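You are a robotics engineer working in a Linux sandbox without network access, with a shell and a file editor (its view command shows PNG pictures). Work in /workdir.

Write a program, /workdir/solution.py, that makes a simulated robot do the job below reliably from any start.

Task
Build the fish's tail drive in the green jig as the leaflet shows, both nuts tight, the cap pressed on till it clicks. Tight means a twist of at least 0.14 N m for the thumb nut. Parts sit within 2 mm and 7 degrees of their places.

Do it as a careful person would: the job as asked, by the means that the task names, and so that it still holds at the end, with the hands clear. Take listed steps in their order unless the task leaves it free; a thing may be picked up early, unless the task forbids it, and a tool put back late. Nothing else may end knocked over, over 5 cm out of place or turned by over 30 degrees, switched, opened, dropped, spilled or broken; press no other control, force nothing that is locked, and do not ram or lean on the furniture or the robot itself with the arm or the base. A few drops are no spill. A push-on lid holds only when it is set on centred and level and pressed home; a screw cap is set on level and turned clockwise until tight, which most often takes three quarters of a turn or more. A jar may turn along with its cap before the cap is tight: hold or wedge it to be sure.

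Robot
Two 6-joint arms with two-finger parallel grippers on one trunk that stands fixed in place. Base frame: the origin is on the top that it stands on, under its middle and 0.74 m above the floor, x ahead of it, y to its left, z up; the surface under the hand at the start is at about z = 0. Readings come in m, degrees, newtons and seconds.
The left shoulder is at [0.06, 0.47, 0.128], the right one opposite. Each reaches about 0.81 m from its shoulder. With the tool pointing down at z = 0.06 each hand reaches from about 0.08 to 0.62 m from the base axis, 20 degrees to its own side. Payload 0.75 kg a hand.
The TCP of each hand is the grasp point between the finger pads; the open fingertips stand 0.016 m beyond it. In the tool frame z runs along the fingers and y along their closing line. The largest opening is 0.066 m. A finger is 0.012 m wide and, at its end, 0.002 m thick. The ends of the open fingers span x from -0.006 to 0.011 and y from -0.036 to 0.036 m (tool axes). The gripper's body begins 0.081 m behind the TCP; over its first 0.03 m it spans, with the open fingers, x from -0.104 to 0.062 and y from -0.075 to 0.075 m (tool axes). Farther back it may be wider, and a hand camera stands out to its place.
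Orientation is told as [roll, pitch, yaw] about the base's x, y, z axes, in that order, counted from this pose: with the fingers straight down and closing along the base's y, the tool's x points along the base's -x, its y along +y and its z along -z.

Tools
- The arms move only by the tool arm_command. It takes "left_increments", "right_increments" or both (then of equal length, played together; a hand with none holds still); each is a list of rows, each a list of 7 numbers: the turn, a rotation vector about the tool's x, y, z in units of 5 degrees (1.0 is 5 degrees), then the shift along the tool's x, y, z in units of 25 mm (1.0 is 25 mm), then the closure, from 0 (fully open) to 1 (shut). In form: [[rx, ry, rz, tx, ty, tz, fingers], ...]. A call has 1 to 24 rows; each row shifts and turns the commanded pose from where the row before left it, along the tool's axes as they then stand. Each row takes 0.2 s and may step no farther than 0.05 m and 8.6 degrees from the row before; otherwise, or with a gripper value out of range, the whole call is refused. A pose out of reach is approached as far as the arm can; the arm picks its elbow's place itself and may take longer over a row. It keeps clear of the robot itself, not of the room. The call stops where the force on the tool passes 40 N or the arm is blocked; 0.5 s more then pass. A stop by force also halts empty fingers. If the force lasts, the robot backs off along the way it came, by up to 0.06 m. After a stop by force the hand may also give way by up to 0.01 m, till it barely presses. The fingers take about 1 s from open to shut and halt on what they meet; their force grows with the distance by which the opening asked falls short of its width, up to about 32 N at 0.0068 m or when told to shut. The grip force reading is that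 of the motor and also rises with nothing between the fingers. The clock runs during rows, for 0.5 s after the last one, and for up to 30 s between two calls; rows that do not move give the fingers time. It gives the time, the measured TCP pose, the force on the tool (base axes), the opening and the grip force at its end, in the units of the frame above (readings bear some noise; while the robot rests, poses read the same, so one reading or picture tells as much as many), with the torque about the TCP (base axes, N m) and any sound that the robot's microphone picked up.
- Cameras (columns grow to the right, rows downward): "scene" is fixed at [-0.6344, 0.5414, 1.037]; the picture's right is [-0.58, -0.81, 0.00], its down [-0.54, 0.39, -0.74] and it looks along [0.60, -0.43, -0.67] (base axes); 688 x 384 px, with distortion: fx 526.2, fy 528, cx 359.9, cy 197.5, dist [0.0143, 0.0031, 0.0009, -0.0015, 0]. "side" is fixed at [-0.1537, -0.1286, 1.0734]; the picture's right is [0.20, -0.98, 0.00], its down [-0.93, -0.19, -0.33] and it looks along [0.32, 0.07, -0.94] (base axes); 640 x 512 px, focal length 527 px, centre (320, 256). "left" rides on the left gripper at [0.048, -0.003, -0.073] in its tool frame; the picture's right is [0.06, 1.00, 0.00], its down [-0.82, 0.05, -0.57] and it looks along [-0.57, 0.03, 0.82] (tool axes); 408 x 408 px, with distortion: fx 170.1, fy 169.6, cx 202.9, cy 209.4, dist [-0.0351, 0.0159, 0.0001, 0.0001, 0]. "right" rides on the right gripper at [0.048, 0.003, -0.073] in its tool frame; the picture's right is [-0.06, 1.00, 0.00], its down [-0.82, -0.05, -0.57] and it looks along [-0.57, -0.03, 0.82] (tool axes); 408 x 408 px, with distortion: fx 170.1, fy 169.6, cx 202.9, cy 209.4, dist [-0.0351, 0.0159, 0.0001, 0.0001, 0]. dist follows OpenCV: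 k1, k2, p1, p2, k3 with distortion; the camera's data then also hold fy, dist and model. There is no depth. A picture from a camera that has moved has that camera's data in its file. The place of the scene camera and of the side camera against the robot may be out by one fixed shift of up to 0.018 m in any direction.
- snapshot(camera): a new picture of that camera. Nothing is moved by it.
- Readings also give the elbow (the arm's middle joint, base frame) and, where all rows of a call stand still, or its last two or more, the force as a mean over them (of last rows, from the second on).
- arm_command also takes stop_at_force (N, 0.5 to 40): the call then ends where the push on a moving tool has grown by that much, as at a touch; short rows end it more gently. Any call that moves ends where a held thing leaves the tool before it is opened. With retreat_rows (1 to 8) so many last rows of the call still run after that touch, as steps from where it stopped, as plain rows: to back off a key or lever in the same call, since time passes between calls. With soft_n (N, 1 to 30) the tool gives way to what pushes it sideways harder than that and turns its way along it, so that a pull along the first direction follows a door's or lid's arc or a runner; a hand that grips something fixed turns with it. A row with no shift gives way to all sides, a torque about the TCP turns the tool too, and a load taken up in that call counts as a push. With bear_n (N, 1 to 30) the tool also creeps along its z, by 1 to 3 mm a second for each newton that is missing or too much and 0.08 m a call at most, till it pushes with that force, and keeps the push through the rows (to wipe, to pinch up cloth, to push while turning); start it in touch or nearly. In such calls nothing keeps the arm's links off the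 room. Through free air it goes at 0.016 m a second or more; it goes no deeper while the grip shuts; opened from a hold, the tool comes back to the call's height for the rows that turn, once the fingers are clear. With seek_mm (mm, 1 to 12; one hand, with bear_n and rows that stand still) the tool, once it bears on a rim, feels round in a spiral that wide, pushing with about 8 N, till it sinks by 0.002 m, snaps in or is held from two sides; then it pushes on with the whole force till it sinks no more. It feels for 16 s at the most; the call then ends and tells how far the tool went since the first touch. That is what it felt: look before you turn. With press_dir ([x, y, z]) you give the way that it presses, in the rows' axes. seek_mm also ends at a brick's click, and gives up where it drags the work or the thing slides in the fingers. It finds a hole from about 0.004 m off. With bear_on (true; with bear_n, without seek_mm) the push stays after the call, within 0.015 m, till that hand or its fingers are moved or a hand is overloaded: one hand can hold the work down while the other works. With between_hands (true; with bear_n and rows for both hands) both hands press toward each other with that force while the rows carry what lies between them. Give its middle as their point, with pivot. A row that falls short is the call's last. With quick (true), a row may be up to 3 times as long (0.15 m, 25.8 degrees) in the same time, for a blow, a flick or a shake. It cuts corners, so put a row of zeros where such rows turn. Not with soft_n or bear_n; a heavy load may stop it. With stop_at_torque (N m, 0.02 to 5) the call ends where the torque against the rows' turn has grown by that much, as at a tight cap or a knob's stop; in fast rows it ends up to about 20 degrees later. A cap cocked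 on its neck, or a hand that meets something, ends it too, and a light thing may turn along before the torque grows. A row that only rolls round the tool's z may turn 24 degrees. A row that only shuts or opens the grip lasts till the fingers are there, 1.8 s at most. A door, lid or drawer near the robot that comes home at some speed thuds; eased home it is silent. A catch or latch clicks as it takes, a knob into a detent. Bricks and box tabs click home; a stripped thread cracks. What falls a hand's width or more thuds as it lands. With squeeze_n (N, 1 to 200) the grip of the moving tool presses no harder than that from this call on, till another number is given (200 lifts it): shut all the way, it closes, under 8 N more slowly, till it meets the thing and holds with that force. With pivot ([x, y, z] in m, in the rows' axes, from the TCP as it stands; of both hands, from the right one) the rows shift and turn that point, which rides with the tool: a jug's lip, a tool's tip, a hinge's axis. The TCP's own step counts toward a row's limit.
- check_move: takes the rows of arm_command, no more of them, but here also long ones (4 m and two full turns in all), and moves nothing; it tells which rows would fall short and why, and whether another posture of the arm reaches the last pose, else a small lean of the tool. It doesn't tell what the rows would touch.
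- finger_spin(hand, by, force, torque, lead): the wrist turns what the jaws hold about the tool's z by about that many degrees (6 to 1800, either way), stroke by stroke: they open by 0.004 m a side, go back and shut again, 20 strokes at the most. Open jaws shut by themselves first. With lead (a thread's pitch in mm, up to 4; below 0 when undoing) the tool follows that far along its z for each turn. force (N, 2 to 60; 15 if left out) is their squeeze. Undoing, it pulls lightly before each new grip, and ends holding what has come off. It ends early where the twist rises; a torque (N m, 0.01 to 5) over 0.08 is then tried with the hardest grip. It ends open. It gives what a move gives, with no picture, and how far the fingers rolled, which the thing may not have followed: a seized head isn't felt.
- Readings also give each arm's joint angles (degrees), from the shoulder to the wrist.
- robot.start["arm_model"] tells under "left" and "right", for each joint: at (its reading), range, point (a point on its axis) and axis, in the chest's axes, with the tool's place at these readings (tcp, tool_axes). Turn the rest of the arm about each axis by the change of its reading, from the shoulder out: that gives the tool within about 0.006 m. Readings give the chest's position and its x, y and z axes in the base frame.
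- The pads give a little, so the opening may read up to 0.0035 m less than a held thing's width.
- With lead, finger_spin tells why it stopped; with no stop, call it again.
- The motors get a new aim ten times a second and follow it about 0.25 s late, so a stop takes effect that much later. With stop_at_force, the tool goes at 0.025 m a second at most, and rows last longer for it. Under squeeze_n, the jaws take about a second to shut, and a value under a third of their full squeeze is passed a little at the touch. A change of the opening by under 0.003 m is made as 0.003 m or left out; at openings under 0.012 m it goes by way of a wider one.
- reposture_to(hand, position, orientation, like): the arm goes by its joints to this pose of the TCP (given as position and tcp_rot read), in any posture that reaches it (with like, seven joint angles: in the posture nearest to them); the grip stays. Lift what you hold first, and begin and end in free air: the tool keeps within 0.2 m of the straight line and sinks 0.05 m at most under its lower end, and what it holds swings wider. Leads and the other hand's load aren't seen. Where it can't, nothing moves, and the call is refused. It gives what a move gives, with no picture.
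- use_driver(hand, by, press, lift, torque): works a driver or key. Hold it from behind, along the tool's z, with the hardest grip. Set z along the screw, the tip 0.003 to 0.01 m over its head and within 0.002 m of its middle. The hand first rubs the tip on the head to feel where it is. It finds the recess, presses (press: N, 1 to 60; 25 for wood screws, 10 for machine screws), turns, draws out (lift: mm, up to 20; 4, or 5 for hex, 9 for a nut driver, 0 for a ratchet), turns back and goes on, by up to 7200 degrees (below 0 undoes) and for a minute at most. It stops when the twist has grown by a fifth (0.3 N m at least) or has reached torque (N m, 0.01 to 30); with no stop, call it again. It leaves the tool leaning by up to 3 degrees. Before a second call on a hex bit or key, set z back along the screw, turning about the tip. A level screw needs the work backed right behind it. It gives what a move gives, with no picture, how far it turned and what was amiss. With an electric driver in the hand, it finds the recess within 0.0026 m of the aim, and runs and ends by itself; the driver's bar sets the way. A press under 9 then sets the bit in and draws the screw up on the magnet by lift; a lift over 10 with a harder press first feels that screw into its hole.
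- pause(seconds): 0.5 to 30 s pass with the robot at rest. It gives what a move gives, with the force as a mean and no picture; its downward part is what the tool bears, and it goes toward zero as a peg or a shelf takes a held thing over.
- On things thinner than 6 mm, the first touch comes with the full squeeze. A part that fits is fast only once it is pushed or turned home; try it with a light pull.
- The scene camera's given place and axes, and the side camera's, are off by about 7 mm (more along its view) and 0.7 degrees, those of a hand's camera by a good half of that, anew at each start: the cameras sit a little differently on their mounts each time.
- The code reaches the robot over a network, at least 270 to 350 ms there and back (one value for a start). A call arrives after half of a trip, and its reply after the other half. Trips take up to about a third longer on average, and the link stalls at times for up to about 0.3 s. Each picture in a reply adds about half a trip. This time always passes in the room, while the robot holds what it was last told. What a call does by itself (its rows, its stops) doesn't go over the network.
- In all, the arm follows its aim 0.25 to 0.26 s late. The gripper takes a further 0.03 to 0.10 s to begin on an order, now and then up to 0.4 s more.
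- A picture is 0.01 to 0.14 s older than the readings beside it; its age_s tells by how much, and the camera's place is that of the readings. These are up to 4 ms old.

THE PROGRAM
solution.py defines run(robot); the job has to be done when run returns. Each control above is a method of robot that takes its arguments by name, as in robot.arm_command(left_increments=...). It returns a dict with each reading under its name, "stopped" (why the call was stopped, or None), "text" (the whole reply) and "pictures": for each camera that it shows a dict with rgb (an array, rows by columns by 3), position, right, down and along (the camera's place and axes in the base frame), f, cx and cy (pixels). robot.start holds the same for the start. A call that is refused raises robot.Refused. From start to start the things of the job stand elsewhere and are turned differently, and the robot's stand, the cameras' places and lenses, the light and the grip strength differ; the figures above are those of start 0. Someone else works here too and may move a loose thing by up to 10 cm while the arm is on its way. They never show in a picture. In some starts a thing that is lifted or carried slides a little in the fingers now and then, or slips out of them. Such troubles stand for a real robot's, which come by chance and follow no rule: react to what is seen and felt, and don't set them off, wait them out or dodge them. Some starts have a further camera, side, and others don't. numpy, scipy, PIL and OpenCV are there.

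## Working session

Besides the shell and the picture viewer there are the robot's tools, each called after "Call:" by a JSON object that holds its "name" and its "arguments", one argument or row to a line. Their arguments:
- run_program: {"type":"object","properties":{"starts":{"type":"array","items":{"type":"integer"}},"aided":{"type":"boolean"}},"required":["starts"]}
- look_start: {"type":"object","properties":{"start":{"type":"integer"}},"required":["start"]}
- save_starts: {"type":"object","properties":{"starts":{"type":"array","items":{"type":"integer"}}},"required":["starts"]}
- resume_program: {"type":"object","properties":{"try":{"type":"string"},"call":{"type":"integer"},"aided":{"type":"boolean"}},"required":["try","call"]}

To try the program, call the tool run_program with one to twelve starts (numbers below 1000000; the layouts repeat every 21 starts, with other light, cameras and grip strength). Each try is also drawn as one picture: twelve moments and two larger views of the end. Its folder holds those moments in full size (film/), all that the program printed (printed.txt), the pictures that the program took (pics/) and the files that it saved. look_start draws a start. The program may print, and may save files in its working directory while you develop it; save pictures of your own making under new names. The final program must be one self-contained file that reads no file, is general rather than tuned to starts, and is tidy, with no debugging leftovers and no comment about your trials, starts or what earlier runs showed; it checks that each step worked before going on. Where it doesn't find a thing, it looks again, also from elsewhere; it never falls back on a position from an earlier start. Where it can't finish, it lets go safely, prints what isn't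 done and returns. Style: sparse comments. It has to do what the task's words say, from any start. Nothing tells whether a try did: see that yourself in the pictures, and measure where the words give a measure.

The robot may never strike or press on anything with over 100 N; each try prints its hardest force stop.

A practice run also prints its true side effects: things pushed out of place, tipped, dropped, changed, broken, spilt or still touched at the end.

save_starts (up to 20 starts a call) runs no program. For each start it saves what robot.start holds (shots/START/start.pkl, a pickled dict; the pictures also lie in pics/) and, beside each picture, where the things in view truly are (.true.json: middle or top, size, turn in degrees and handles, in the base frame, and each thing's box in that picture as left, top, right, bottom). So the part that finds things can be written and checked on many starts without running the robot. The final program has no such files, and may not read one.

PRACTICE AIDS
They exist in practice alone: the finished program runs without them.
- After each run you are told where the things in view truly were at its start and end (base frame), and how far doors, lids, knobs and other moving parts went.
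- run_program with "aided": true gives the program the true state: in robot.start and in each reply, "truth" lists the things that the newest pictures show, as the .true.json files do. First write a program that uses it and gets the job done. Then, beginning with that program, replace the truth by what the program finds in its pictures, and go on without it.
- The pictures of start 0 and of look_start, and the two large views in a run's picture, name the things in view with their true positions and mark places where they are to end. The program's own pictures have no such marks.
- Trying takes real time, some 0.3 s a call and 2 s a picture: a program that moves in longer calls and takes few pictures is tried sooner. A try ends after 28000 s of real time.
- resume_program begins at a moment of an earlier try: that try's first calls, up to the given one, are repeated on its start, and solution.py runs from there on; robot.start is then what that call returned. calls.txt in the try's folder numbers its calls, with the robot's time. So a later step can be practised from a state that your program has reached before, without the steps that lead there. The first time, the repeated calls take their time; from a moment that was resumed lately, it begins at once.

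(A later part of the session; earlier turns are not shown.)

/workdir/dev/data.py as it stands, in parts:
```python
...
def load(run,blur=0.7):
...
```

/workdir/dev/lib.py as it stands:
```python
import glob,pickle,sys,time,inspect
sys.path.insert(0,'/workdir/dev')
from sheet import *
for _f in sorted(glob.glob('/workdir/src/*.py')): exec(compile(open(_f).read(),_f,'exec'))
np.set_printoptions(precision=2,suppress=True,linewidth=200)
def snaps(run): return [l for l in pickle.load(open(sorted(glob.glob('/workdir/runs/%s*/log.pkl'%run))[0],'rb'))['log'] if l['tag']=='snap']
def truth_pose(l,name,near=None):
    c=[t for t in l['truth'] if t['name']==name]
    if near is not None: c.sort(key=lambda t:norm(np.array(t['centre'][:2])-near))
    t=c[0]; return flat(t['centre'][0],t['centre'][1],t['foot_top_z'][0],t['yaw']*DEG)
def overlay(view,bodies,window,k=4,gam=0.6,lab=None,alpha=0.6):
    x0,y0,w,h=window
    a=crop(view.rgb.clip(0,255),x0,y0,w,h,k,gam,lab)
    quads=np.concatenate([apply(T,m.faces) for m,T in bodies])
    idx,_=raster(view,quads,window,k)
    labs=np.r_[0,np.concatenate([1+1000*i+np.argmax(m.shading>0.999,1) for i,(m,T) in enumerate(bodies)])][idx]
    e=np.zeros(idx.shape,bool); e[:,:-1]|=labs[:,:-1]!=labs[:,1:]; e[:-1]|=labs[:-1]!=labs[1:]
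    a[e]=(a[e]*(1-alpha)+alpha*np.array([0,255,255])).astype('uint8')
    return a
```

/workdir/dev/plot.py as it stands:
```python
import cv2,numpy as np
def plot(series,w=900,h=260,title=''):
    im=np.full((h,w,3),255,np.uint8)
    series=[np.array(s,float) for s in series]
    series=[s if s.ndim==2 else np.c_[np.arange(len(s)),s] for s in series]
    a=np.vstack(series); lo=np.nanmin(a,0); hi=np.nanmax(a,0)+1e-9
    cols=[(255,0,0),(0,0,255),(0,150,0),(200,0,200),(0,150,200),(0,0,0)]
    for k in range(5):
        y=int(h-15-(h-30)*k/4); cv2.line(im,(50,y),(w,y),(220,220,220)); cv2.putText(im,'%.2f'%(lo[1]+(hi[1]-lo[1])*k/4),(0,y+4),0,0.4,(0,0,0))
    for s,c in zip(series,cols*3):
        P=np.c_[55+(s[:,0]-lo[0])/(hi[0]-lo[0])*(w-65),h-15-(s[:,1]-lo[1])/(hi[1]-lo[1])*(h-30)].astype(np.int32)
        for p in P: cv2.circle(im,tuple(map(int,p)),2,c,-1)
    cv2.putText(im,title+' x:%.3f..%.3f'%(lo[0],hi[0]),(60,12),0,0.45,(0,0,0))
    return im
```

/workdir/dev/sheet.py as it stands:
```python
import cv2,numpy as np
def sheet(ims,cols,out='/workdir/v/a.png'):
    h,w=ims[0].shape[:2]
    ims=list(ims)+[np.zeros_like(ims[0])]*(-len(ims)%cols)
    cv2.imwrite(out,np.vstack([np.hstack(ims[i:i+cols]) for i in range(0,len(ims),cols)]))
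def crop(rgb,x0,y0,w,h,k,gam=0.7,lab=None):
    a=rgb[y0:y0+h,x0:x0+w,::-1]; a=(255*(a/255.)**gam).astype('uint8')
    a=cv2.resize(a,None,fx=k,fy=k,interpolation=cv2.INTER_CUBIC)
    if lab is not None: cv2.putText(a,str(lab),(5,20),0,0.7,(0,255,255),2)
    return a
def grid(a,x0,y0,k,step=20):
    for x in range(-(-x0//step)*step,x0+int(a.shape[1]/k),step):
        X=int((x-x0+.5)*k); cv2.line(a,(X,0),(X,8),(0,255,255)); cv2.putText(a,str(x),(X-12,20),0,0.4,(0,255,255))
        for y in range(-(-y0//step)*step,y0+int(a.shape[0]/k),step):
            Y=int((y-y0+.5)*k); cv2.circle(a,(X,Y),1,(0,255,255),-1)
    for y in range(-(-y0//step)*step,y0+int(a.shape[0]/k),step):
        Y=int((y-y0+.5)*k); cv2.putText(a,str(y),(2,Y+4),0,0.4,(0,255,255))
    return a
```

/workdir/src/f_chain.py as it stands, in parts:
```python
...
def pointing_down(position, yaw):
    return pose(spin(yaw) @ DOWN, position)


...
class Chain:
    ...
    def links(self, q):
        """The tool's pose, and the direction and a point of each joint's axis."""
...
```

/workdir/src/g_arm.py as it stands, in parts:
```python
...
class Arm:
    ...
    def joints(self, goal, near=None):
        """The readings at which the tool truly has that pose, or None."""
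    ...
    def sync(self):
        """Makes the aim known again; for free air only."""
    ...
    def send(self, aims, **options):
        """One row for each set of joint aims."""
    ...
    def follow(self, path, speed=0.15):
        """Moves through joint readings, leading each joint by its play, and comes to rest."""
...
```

```bash
cd /workdir; head -70 runs/012_start4/printed.txt; grep -A0 -E "arrive|^\[\[|^ \[" runs/012_start4/printed.txt; tail -3 runs/012_start4/calls.txt
```

```text
arrive [ 0.59 -1.53  0.5  -0.1   0.03  0.25]
    0 [ 0.29  0.27  1.1   0.35  0.1  -0.05] dq [ 0.    0.07 -0.01  0.06 -0.51  0.3 ]
    1 [ 0.29  0.07  0.9   0.22  0.04 -0.05] dq [-0.02  0.06 -0.13  0.03  0.21 -0.02]
    2 [-0.11 -0.53  0.4   0.06  0.19 -0.05] dq [ 0.01 -0.03 -0.05 -0.2   0.19  0.04]
    3 [ 0.39  0.97 -0.7   0.44  0.07  0.05] dq [ 0.01 -0.   -0.21  0.22 -0.12 -0.12]
    4 [-0.01 -0.03 -0.1   0.16  0.16  0.05] dq [-0.01  0.02  0.08 -0.17  0.15  0.01]
    wait [-0.11 -0.03 -0.2   0.16  0.16  0.05]
  down
    0 [-0.31 -1.03  1.6  -0.51  0.06  0.15] dq [-0.02  0.42  0.06 -0.09  0.19 -0.11]
    1 [-0.51  0.27  0.1  -0.07  0.13 -0.25] dq [-0.   -0.1  -0.13  0.06 -0.21  0.39]
    2 [ 0.59 -1.23 -0.6  -0.57 -0.13  0.25] dq [ 0.03  0.02 -0.16  0.11  0.7  -0.48]
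    3 [-1.21  0.37 -0.7  -0.13  0.25 -0.25] dq [-0.05  0.04 -0.09 -0.25 -0.48  0.48]
    4 [ 0.49 -0.73  1.4  -0.38 -0.19  0.35] dq [ 0.01  0.    0.4   0.36 -0.04 -0.64]
    5 [ 0.19  1.17 -0.9   0.44  0.07  0.05] dq [ 0.04 -0.3   0.05 -0.03 -0.61  0.34]
  down
    0 [ 0.49 -1.13  0.4  -0.57 -0.13  0.05] dq [-0.01  0.38  0.03 -0.08  0.63  0.01]
    1 [-0.41  1.37  0.3   0.13  0.07  0.05] dq [-0.02  0.03 -0.06  0.   -0.68 -0.02]
    2 [ 0.39 -0.33 -0.6  -0.35 -0.1   0.15] dq [ 0.02 -0.05 -0.09  0.03  0.64 -0.08]
    3 [-0.31  1.07 -0.4   0.13  0.07  0.15] dq [-0.02 -0.04  0.1  -0.03 -0.56 -0.02]
    4 [-0.11 -0.23 -0.5  -0.32 -0.01 -0.25] dq [ 0.    0.05 -0.1  -0.05  0.49  0.41]
    5 [ 0.19 -0.43  0.4  -0.32 -0.01 -0.25] dq [ 0.03 -0.03  0.22  0.   -0.19  0.03]
  down
    0 [ 0.49 -0.93  0.1  -0.35 -0.1   0.25] dq [-0.02 -0.02  0.37  0.08 -0.29 -0.53]
    1 [ 0.19  0.37 -0.8   0.   -0.   -0.15] dq [ 0.01 -0.01 -0.15  0.   -0.19  0.41]
    2 [-0.51  1.77 -1.4   0.35  0.1  -0.15] dq [-0.03  0.04 -0.18 -0.   -0.22 -0.03]
    3 [-0.31  0.37 -1.6  -0.1   0.03 -0.05] dq [-0.    0.02 -0.08 -0.06  0.5  -0.09]
    4 [-0.21  0.37 -0.2  -0.1   0.03 -0.05] dq [ 0.01  0.04  0.21 -0.   -0.25  0.01]
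    5 [-0.41  1.07 -1.7   0.06  0.19 -0.05] dq [ 0.05 -0.04 -0.23 -0.11  0.07  0.06]
  down
[[ 0.   -0.08 -0.17 -0.2   0.14  0.17]
 [ 0.    0.02  0.1   0.1  -0.4  -0.22]]
arrive [-1.84  0.52  1.6  -0.12  0.43 -0.1 ]
    0 [-0.14  1.02  0.2   0.21 -0.08  0.1 ] dq [-0.03 -0.18 -0.02  0.6  -0.   -0.39]
    1 [-0.34  0.43  0.1   0.   -0.    0.1 ] dq [ 0.02  0.01 -0.04 -0.13  0.21  0.05]
    2 [ 0.86 -0.18 -0.2  -0.23 -0.34 -0.1 ] dq [ 0.01  0.02 -0.09  0.29  0.37  0.13]
    3 [-0.64  0.02 -0.5  -0.07  0.07 -0.2 ] dq [-0.02 -0.08  0.05 -0.38 -0.22  0.19]
    4 [-0.64  0.52  1.   -0.28  0.01 -0.2 ] dq [ 0.01  0.31 -0.13  0.01  0.05  0.01]
    5 [-0.34  0.72  0.7  -0.22 -0.06  0.2 ] dq [ 0.01 -0.02 -0.03  0.09  0.   -0.42]
    wait [-0.04  0.62  0.1  -0.15 -0.13  0.3 ]
  down
    0 [ 0.26 -0.28 -0.2  -0.22 -0.2   0.1 ] dq [-0.01 -0.03  0.38  0.05 -0.26  0.17]
    1 [-1.24  0.32 -0.1  -0.06  0.22  0.2 ] dq [-0.01  0.01  0.   -0.38 -0.27  0.  ]
    2 [ 0.36  0.22 -0.6  -0.22 -0.2  -0.3 ] dq [ 0.03  0.05 -0.17  0.39  0.37  0.43]
    3 [ 0.26  0.13 -0.5  -0.44 -0.26  0.1 ] dq [-0.02  0.13 -0.17  0.01  0.26 -0.42]
    4 [ 0.26 -0.07 -0.5  -0.22 -0.2   0.1 ] dq [-0.   -0.18  0.25 -0.01 -0.29  0.  ]
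    5 [-0.14 -0.28 -0.8  -0.36 -0.05 -0.  ] dq [ 0.02  0.03 -0.1  -0.18  0.17  0.17]
  down
    0 [-0.04  0.02  0.9   0.07 -0.07  0.1 ] dq [-0.03 -0.01  0.75  0.12 -1.15 -0.17]
    1 [-0.04  0.73 -1.3   0.57 -0.03 -0.3 ] dq [-0.01 -0.31 -0.01  0.07 -0.18  0.37]
    2 [ 0.26  0.32 -1.    0.35 -0.09 -0.  ] dq [ 0.02  0.07 -0.05  0.01  0.2  -0.28]
    3 [-0.24 -0.18  0.9  -0.14  0.01 -0.  ] dq [ 0.01  0.32 -0.07 -0.21  0.21  0.07]
    4 [-0.34  1.92 -0.3   0.35 -0.09 -0.1 ] dq [-0.05  0.02 -0.27  0.21 -0.21 -0.01]
    5 [-0.24  0.52 -0.5  -0.   -0.   -0.2 ] dq [ 0.05 -0.06  0.04 -0.17  0.34  0.2 ]
  down
    0 [ 0.06  0.53 -0.6   0.14 -0.01 -0.2 ] dq [ 0.02  0.    0.37  0.04 -0.51  0.01]
    1 [-0.24 -0.18  1.   -0.36 -0.05  0.1 ] dq [-0.03  0.29 -0.09 -0.07  0.29 -0.31]
    2 [ 0.06  0.72  0.1   0.   -0.    0.1 ] dq [ 0.06 -0.13  0.    0.03 -0.23  0.05]
    3 [-0.54  1.02 -0.9   0.    0.    0.1 ] dq [-0.07  0.02 -0.23 -0.    0.21 -0.07]
    4 [ 0.26  1.03 -0.5   0.13 -0.15 -0.1 ] dq [ 0.02 -0.07  0.18  0.18 -0.21  0.17]
    5 [-0.44  0.82 -0.2  -0.14  0.01 -0.  ] dq [ 0.    0.16 -0.16 -0.22  0.24 -0.03]
  down
[[ 0.   -0.3  -0.17 -0.01  0.11  0.12]
 [ 0.   -0.43  0.23 -0.13 -0.33 -0.1 ]]
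arrive [-0.24  0.33 -2.1   0.17  0.15 -0.15]
    0 [-0.14 -0.07 -3.4  -0.09  0.04  0.15] dq [-0.02  0.05 -0.33  0.03  0.56 -0.32]
    1 [-0.04  0.23 -0.2   0.26  0.11  0.15] dq [ 0.01 -0.04  0.69  0.04 -1.01 -0.  ]
    wait [-0.14  0.43 -0.6   0.39  0.17  0.15]
  down
    0 [ 0.06 -0.47 -0.6  -0.13 -0.06 -0.25] dq [-0.04  0.29 -0.03  0.06  0.3   0.35]
    1 [-0.04  1.13 -0.5   0.26  0.11  0.05] dq [ 0.07  0.02 -0.01 -0.04 -0.43 -0.22]
arrive [ 0.59 -1.53  0.5  -0.1   0.03  0.25]
--
[[ 0.   -0.08 -0.17 -0.2   0.14  0.17]
 [ 0.    0.02  0.1   0.1  -0.4  -0.22]]
arrive [-1.84  0.52  1.6  -0.12  0.43 -0.1 ]
--
[[ 0.   -0.3  -0.17 -0.01  0.11  0.12]
 [ 0.   -0.43  0.23 -0.13 -0.33 -0.1 ]]
arrive [-0.24  0.33 -2.1   0.17  0.15 -0.15]
--
[[ 0.   -0.37 -0.17 -0.18  0.34  0.27]
 [ 0.   -0.1   0.39 -0.12 -0.5  -0.04]]
arrive [ 0.96  0.26  0.6  -0.04 -0.09 -0.02]
--
[[-0.06 -0.3  -0.17 -0.04 -0.28  0.23]
 [ 0.   -0.13  0.36  0.02 -0.38 -0.1 ]]
arrive [ 0.12  1.07 -1.1   0.39  0.08 -0.27]
--
[[-0.06 -0.3   0.43 -0.18 -0.3   0.17]
 [ 0.   -0.1   0.46 -0.07 -0.47 -0.08]]
arrive [-0.8   0.51  0.9   0.   -0.   -0.12]
--
[[-0.06 -0.5   0.43 -0.06  0.03  0.05]
 [ 0.   -0.45  0.49 -0.19 -0.34 -0.17]]
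arrive [-0.72 -0.75 -1.6   0.13  0.06  0.08]
--
[[-0.06 -0.5   0.43 -0.03 -0.18  0.13]
 [ 0.   -0.5   0.49 -0.09 -0.35  0.04]]
arrive [-0.4   1.08 -0.7   0.2  -0.01 -0.05]
--
[[-0.06 -0.5   0.43 -0.04  0.1   0.35]
 [ 0.1  -0.4   0.47 -0.15 -0.5   0.01]]
205 421.6 s arm_command
206 423.8 s arm_command
207 425.5 s arm_command
```

```bash
cd /workdir; cat > solution.py <<'E'
import sys; sys.path.insert(0,'/workdir/dev')
exec(open('/workdir/dev/lib.py').read())
def run(robot):
    rig=Rig(robot); rng=np.random.default_rng(0); log=[]
    for a in rig.arms: a.sync()
    for a,s in zip(rig.arms,(1,-1)):
        a.follow([a.joints(pointing_down((.25,.47*s,.26),0))])
    a=rig.arms[0]
    a.follow([a.joints(pointing_down((.19,.05,.22),0))])
    a.follow([a.joints(pointing_down((.19,.05,.12),0))])
    base=a.aim_q.copy()
    def rec(tag): log.append(dict(tag=tag,aim=a.aim_q.copy(),q=a.q.copy(),r={k:v for k,v in rig.reply.items() if k not in('text','pictures','truth')}))
    d=np.zeros(6); amp=np.array([.2,.5,.35,.35,.35,.35])*DEG
    for k in range(90):
        d=.6*d+rng.normal(size=6)*amp; a.send([base+d]*3); rec('all')
    for j in (4,0,3,1):
        for k in list(range(10))+list(range(10,-10,-1)):
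            a.send([base+np.eye(6)[j]*k*.06*DEG*(2 if j==1 else 1)]*3); rec('j%d'%j)
    pickle.dump(dict(log=log,start=robot.start),open('log.pkl','wb'))
E

```

```text
(no output)
```

Call:
{"name": "run_program", "arguments": {
  "starts": [4],
  "aided": true
}}

```text
start 4: the program ran to its end; ended at 319 s after 216 calls; force stops 0; side effects: none; picture: runs/013_start4/film.png
truly, at the start (base frame, m): drive chassis middle [0.125, 0.258, 0.024], turned -125.0 degrees; drive motor middle [0.349, 0.408, 0.008], turned 70.0 degrees; crown gear middle [0.225, 0.255, 0.008], turned 63.0 degrees; middle gear middle [0.216, 0.433, 0.008], turned 66.0 degrees; sector gear middle [0.338, 0.046, 0.017], turned -20.0 degrees; gear bridge middle [0.03, -0.198, 0.015], turned -123.0 degrees; fin arm middle [0.247, -0.109, 0.011], turned 71.0 degrees; tail fin middle [0.19, -0.265, 0.095], turned 29.0 degrees; thumb nut middle [0.254, 0.013, 0.008], turned -12.0 degrees; thumb nut middle [0.33, -0.194, 0.008], turned -132.0 degrees; shaft cap middle [0.068, -0.343, 0.007], turned 45.0 degrees; leaflet middle [0.494, 0.081, 0.133], turned -95.0 degrees; fin stand middle [0.19, -0.265, 0.012], turned -61.0 degrees; bridge rest middle [0.029, -0.2, 0.006], turned -123.0 degrees
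truly, at the end (base frame, m): drive chassis middle [0.125, 0.258, 0.024], turned -125.0 degrees; drive motor middle [0.349, 0.408, 0.008], turned 70.0 degrees; crown gear middle [0.225, 0.255, 0.008], turned 63.0 degrees; middle gear middle [0.216, 0.433, 0.008], turned 66.0 degrees; sector gear middle [0.338, 0.046, 0.017], turned -20.0 degrees; gear bridge middle [0.03, -0.198, 0.015], turned -123.0 degrees; fin arm middle [0.247, -0.109, 0.011], turned 71.0 degrees; tail fin middle [0.19, -0.265, 0.095], turned 29.0 degrees; thumb nut middle [0.254, 0.013, 0.008], turned -12.0 degrees; thumb nut middle [0.33, -0.194, 0.008], turned -132.0 degrees; shaft cap middle [0.068, -0.343, 0.007], turned 45.0 degrees; leaflet middle [0.494, 0.081, 0.133], turned -95.0 degrees; bridge rest middle [0.029, -0.2, 0.006], turned -123.0 degrees; fin stand middle [0.19, -0.265, 0.012], turned -61.0 degrees
```

```bash
cd /workdir; export OMP_NUM_THREADS=1 OPENBLAS_NUM_THREADS=1; cat > dev/p5.py <<'E'
exec(open('/workdir/dev/lib.py').read())
from plot import *
D=pickle.load(open('/workdir/runs/013_start4/log.pkl','rb')); st=D['start']; L=D['log']
K=Chain(st['arm_model']['left'],st['chest position'])
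print(L[5]['r'])
for l in L:
    T,ax,pt=K.links(l['q']); J=np.vstack([np.cross(ax,T[:3,3]-pt).T,ax.T])
    l['tau']=J.T@np.r_[l['r']['left_mean force'],l['r']['left_moment']]
A=[l for l in L if l['tag']=='all']; ims=[]
aim=np.array([l['aim'] for l in A])/DEG; q=np.array([l['q'] for l in A])/DEG; tau=np.array([l['tau'] for l in A])
R=[]
for j in range(6):
    e=aim[:,j]-q[:,j]; c=np.polyfit(e,tau[:,j],1); r=(tau[:,j]-np.polyval(c,e))/c[0]; R.append(r); print(j,c,'res deg %.3f'%r.std())
    ims.append(plot([np.c_[e,tau[:,j]]],480,260,'tau vs lag j%d'%j))
    ims.append(plot([aim[:,j]-aim[:,j].mean(),q[:,j]-aim[:,j].mean()],480,260,'aim,q j%d'%j))
    ims.append(plot([np.c_[aim[1:,j]-q[:-1,j],np.diff(q[:,j])]],480,260,'dq vs aim-q_prev j%d'%j))
print(np.corrcoef(R))
sheet(ims,3)
E
python dev/p5.py
```

```text
{'stopped': None, 'time': 27.1, 'left_position': [0.1915, 0.0472, 0.121], 'left_tcp_rot': [-0.6, -0.1, 0.3], 'left_ft_force': [1.1, -3.3, 0.7], 'left_mean force': [0.42, -1.46, -0.03], 'left_moment': [0.19, -0.04, -0.01], 'left_finger_gap': 0.066, 'left_gripper_force': 0.0, 'left_joint angles': [72.7, 18.1, 0.0, 86.1, 0.1, 75.1, 72.9], 'left_elbow': [0.1051, 0.327, 0.3951], 'right_position': [0.2502, -0.4702, 0.2602], 'right_tcp_rot': [-0.2, 0.0, 0.0], 'right_ft_force': [0.2, 0.2, 0.5], 'right_mean force': [0.57, 0.33, -0.07], 'right_moment': [-0.03, -0.01, 0.0], 'right_finger_gap': 0.066, 'right_gripper_force': 0.1, 'right_joint angles': [0.2, -31.6, 0.0, 112.9, -0.2, 98.7, 0.1], 'right_elbow': [-0.046, -0.47, 0.415], "left joints allow a turn about the tool's z of": [240.0, -100.0], 'chest position': [0.0002, -0.0001, 0.1281], 'chest axes': [[1.0, 0.0, 0.0], [0.0, 1.0, 0.0], [0.0, 0.0, 1.0]]}
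0 [-0.53  0.04] res deg 0.200
1 [-0.6  -0.43] res deg 1.213
2 [-4.26 -1.4 ] res deg 0.331
3 [-0.33 -0.01] res deg 0.241
4 [-1.41 -0.31] res deg 0.822
5 [-0.01  0.  ] res deg 4.189
[[ 1.   -0.14 -0.18  0.14 -0.11 -0.3 ]
 [-0.14  1.    0.51 -0.02  0.6   0.06]
 [-0.18  0.51  1.   -0.13  0.6   0.03]
 [ 0.14 -0.02 -0.13  1.   -0.03  0.36]
 [-0.11  0.6   0.6  -0.03  1.    0.09]
 [-0.3   0.06  0.03  0.36  0.09  1.  ]]
```

View /workdir/v/a.png

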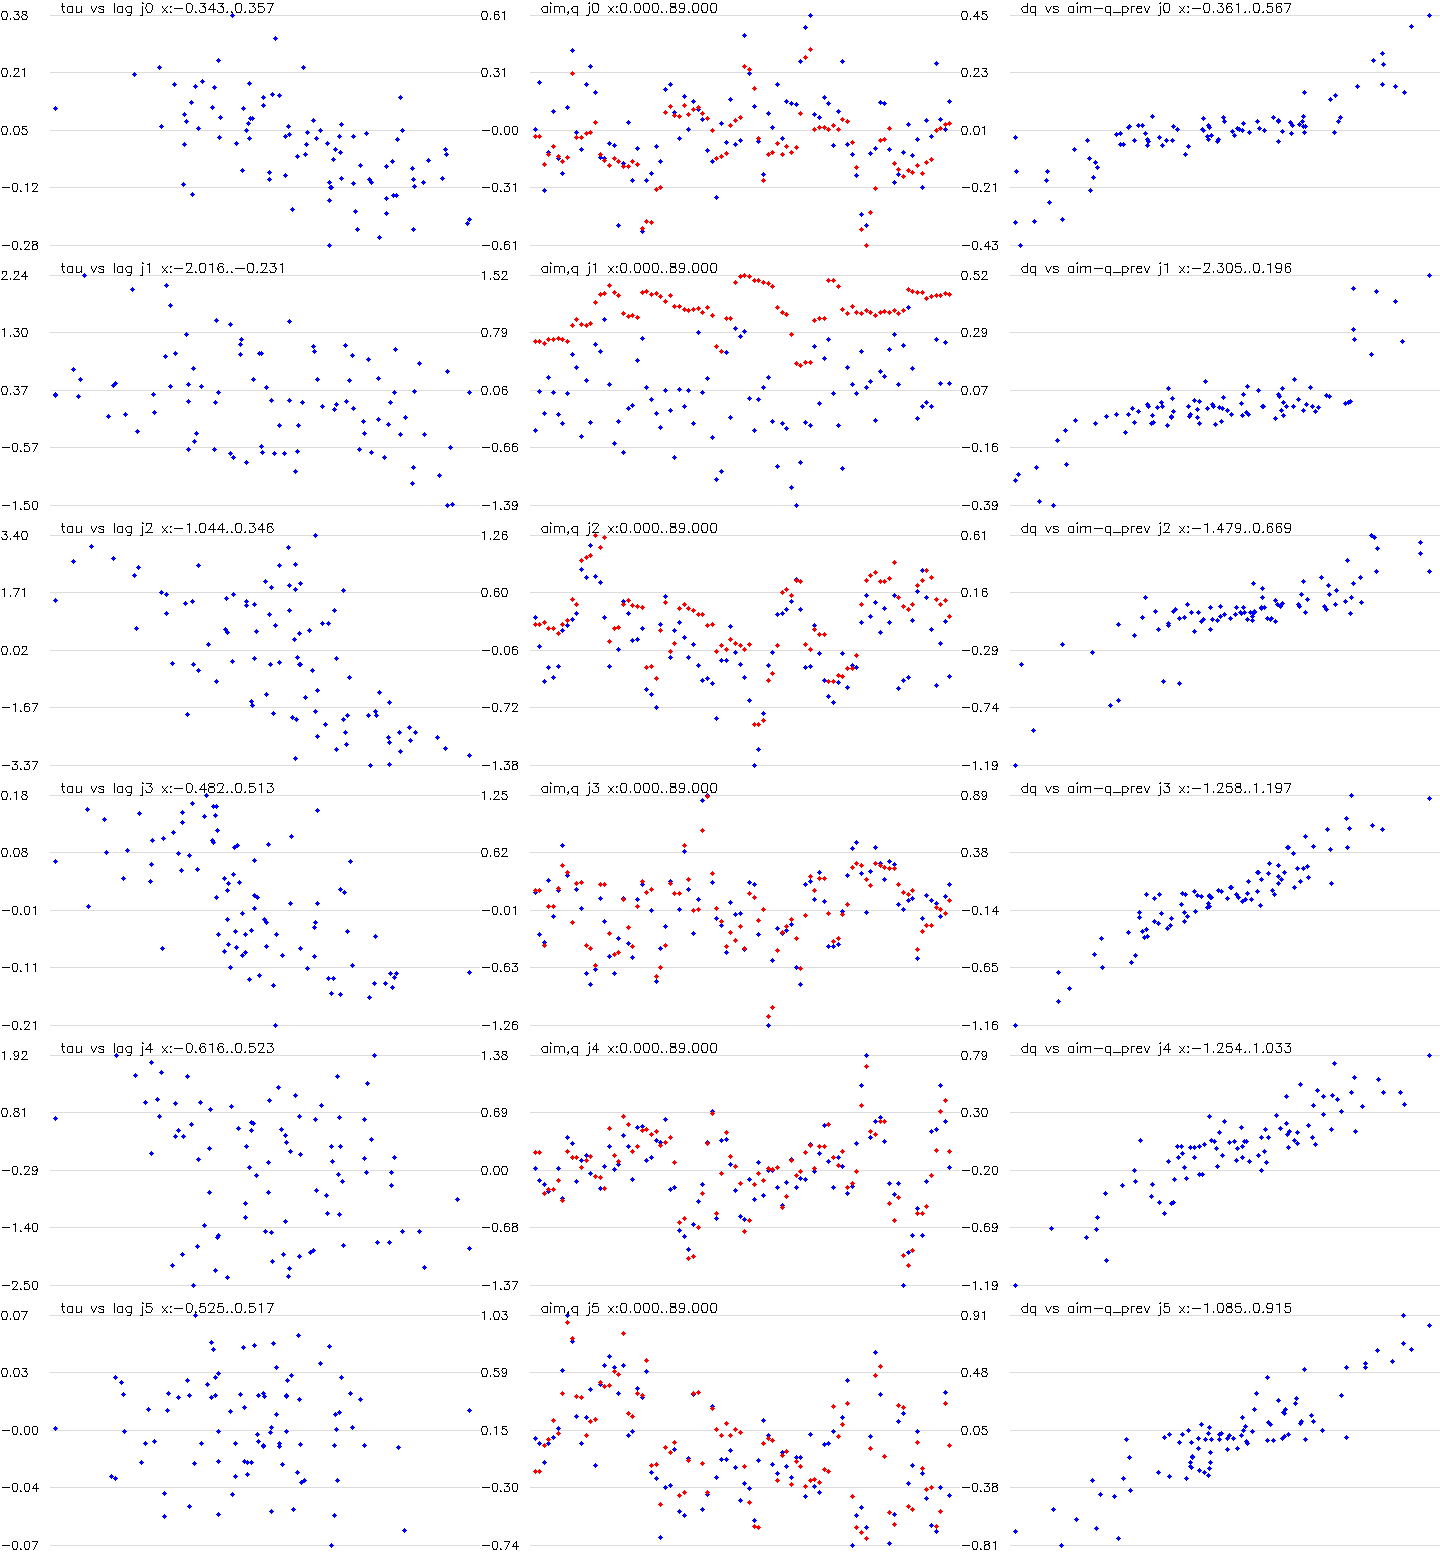

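```bash
cd /workdir; export OMP_NUM_THREADS=1 OPENBLAS_NUM_THREADS=1; cat >> dev/p5.py <<'E'
ims=[]
for tag in ('j4','j0','j3','j1'):
    A=[l for l in L if l['tag']==tag]; aim=np.array([l['aim'] for l in A])/DEG; q=np.array([l['q'] for l in A])/DEG; tau=np.array([l['tau'] for l in A]); j=int(tag[1])
    ims.append(plot([aim[:,j]-aim[0,j],q[:,j]-aim[0,j]],480,330,tag+' aim,q'))
    ims.append(plot([q[:,k]-q[0,k] for k in range(6)],480,330,'all q'))
    ims.append(plot([np.array([l['r']['left_mean force'][k] for l in A]) for k in range(3)],480,330,'force'))
sheet(ims,3)
E
python dev/p5.py >/dev/null
```

```text
(no output)
```

View /workdir/v/a.png

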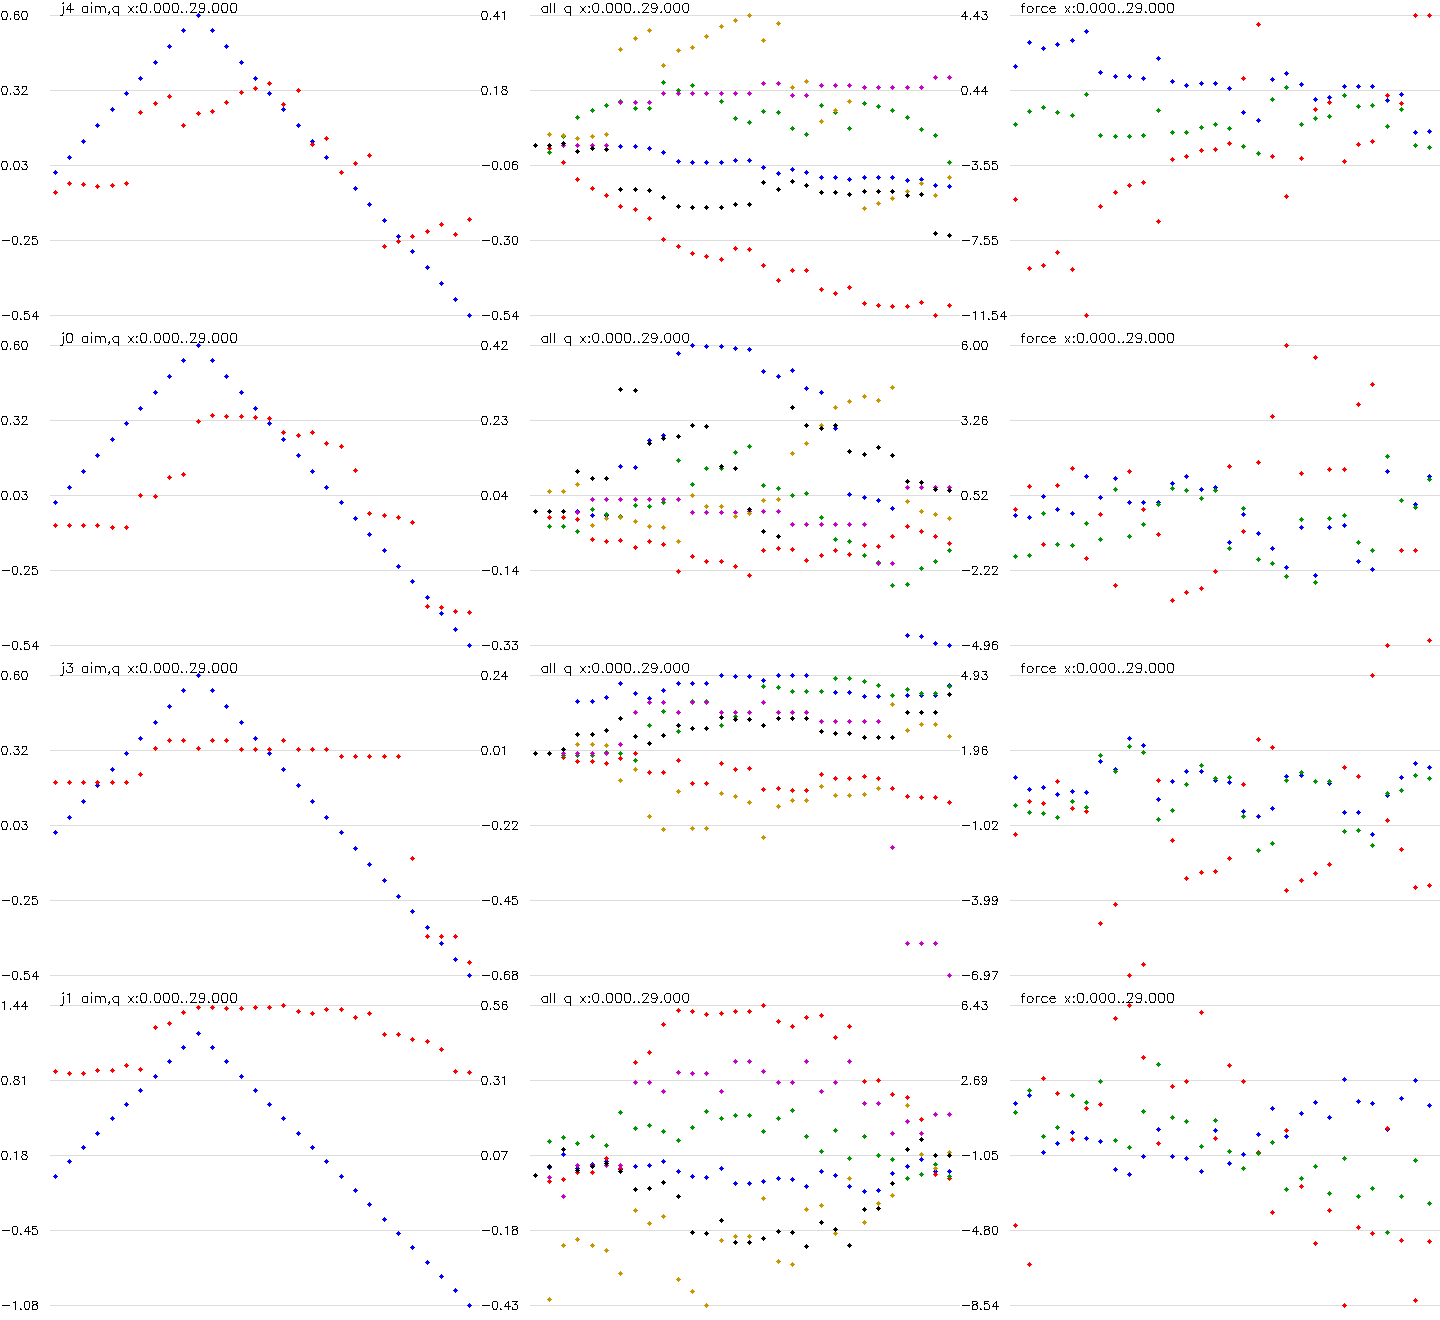

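```bash
cd /workdir; export OMP_NUM_THREADS=1 OPENBLAS_NUM_THREADS=1; cat > dev/p6.py <<'E'
exec(open('/workdir/dev/lib.py').read())
import itertools
D=pickle.load(open('/workdir/runs/013_start4/log.pkl','rb')); st=D['start']; L=D['log']
K=Chain(st['arm_model']['left'],st['chest position'])
T,ax,pt=K.links(L[0]['q']); J=np.vstack([np.cross(ax,T[:3,3]-pt).T,ax.T])
aim=np.array([l['aim'] for l in L]); q=np.array([l['q'] for l in L]); W=np.array([np.r_[l['r']['left_mean force'],l['r']['left_moment']] for l in L])
def emulate(w,lam,tp,tr,seed,sub):
    S=np.diag([1,1,1,w,w,w]); Jw=S@J; G=Jw.T@np.linalg.inv(Jw@Jw.T+lam**2*np.eye(6))@S
    a=aim[0].copy(); out=[a]
    for k in range(1,len(aim)):
        if seed: a=q[k-1].copy()
        for f in np.arange(1,sub+1)/sub:
            t=aim[k-1]+(aim[k]-aim[k-1])*f
            for it in range(60):
                e=J@(t-a)
                if e[:3]@e[:3]<tp*tp and e[3:]@e[3:]<tr*tr: break
                a=a+G@e
        out.append(a)
    return np.array(out)
def score(a):
    X=np.c_[(a-q)[1:]/DEG,np.ones(len(a)-1)]; r=W[1:]-X@np.linalg.lstsq(X,W[1:],rcond=None)[0]; return r.std(0)
print('raw',W.std(0),'exact',score(aim)); s0=score(aim); res=[]
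for p in itertools.product((.1,.2,.3,.5,1),(.01,.02,.05,.1),(2e-4,5e-4,1e-3,2e-3),(.002,.005,.01,.02),(0,1),(1,)):
    s=score(emulate(*p)); res.append(((s/s0)[:5].mean(),p,s))
for r in sorted(res,key=lambda r:r[0])[:12]: print('%.3f'%r[0],r[1],r[2])
X=np.c_[(aim-q)[1:]/DEG,np.ones(len(q)-1)]; print(np.linalg.lstsq(X,W[1:],rcond=None)[0].T)
E
time python dev/p6.py
```

```text
raw [1.49 4.67 1.62 0.15 0.09 0.03] exact [0.75 2.36 0.98 0.14 0.08 0.02]
0.972 (0.1, 0.1, 0.0002, 0.01, 0, 1) [0.69 2.16 0.91 0.15 0.08 0.03]
0.972 (0.1, 0.1, 0.0002, 0.02, 0, 1) [0.69 2.16 0.91 0.15 0.08 0.03]
0.974 (0.1, 0.1, 0.0002, 0.005, 0, 1) [0.7  2.18 0.93 0.15 0.08 0.03]
0.975 (0.1, 0.1, 0.0002, 0.01, 1, 1) [0.71 2.2  0.91 0.14 0.08 0.03]
0.975 (0.1, 0.1, 0.0002, 0.02, 1, 1) [0.71 2.2  0.91 0.14 0.08 0.03]
0.976 (0.1, 0.1, 0.0005, 0.01, 1, 1) [0.71 2.18 0.9  0.14 0.08 0.03]
0.976 (0.1, 0.1, 0.001, 0.02, 1, 1) [0.71 2.19 0.89 0.14 0.08 0.03]
0.976 (0.1, 0.1, 0.001, 0.01, 1, 1) [0.71 2.2  0.89 0.14 0.08 0.03]
0.976 (0.1, 0.1, 0.0005, 0.02, 1, 1) [0.71 2.18 0.9  0.14 0.08 0.03]
0.980 (0.1, 0.1, 0.002, 0.02, 1, 1) [0.72 2.22 0.89 0.14 0.08 0.03]
0.980 (0.1, 0.1, 0.0005, 0.005, 1, 1) [0.71 2.18 0.93 0.15 0.08 0.03]
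0.981 (0.1, 0.1, 0.002, 0.01, 1, 1) [0.72 2.22 0.89 0.14 0.08 0.03]
[[  1.02  -2.21   3.22   0.06   4.33  -1.36  -1.08]
 [  1.32   7.11 -10.16   0.37 -13.93   2.86   3.14]
 [ -0.64   2.67   5.17  -0.26   3.29  -1.35   3.79]
 [ -0.09   0.05   0.04   0.11  -0.06  -0.13   0.05]
 [ -0.     0.01   0.06  -0.29  -0.07  -0.13   0.01]
 [ -0.02  -0.     0.    -0.09  -0.01  -0.02   0.  ]]
real	0m1.892s
user	0m1.850s
sys	0m0.040s
```

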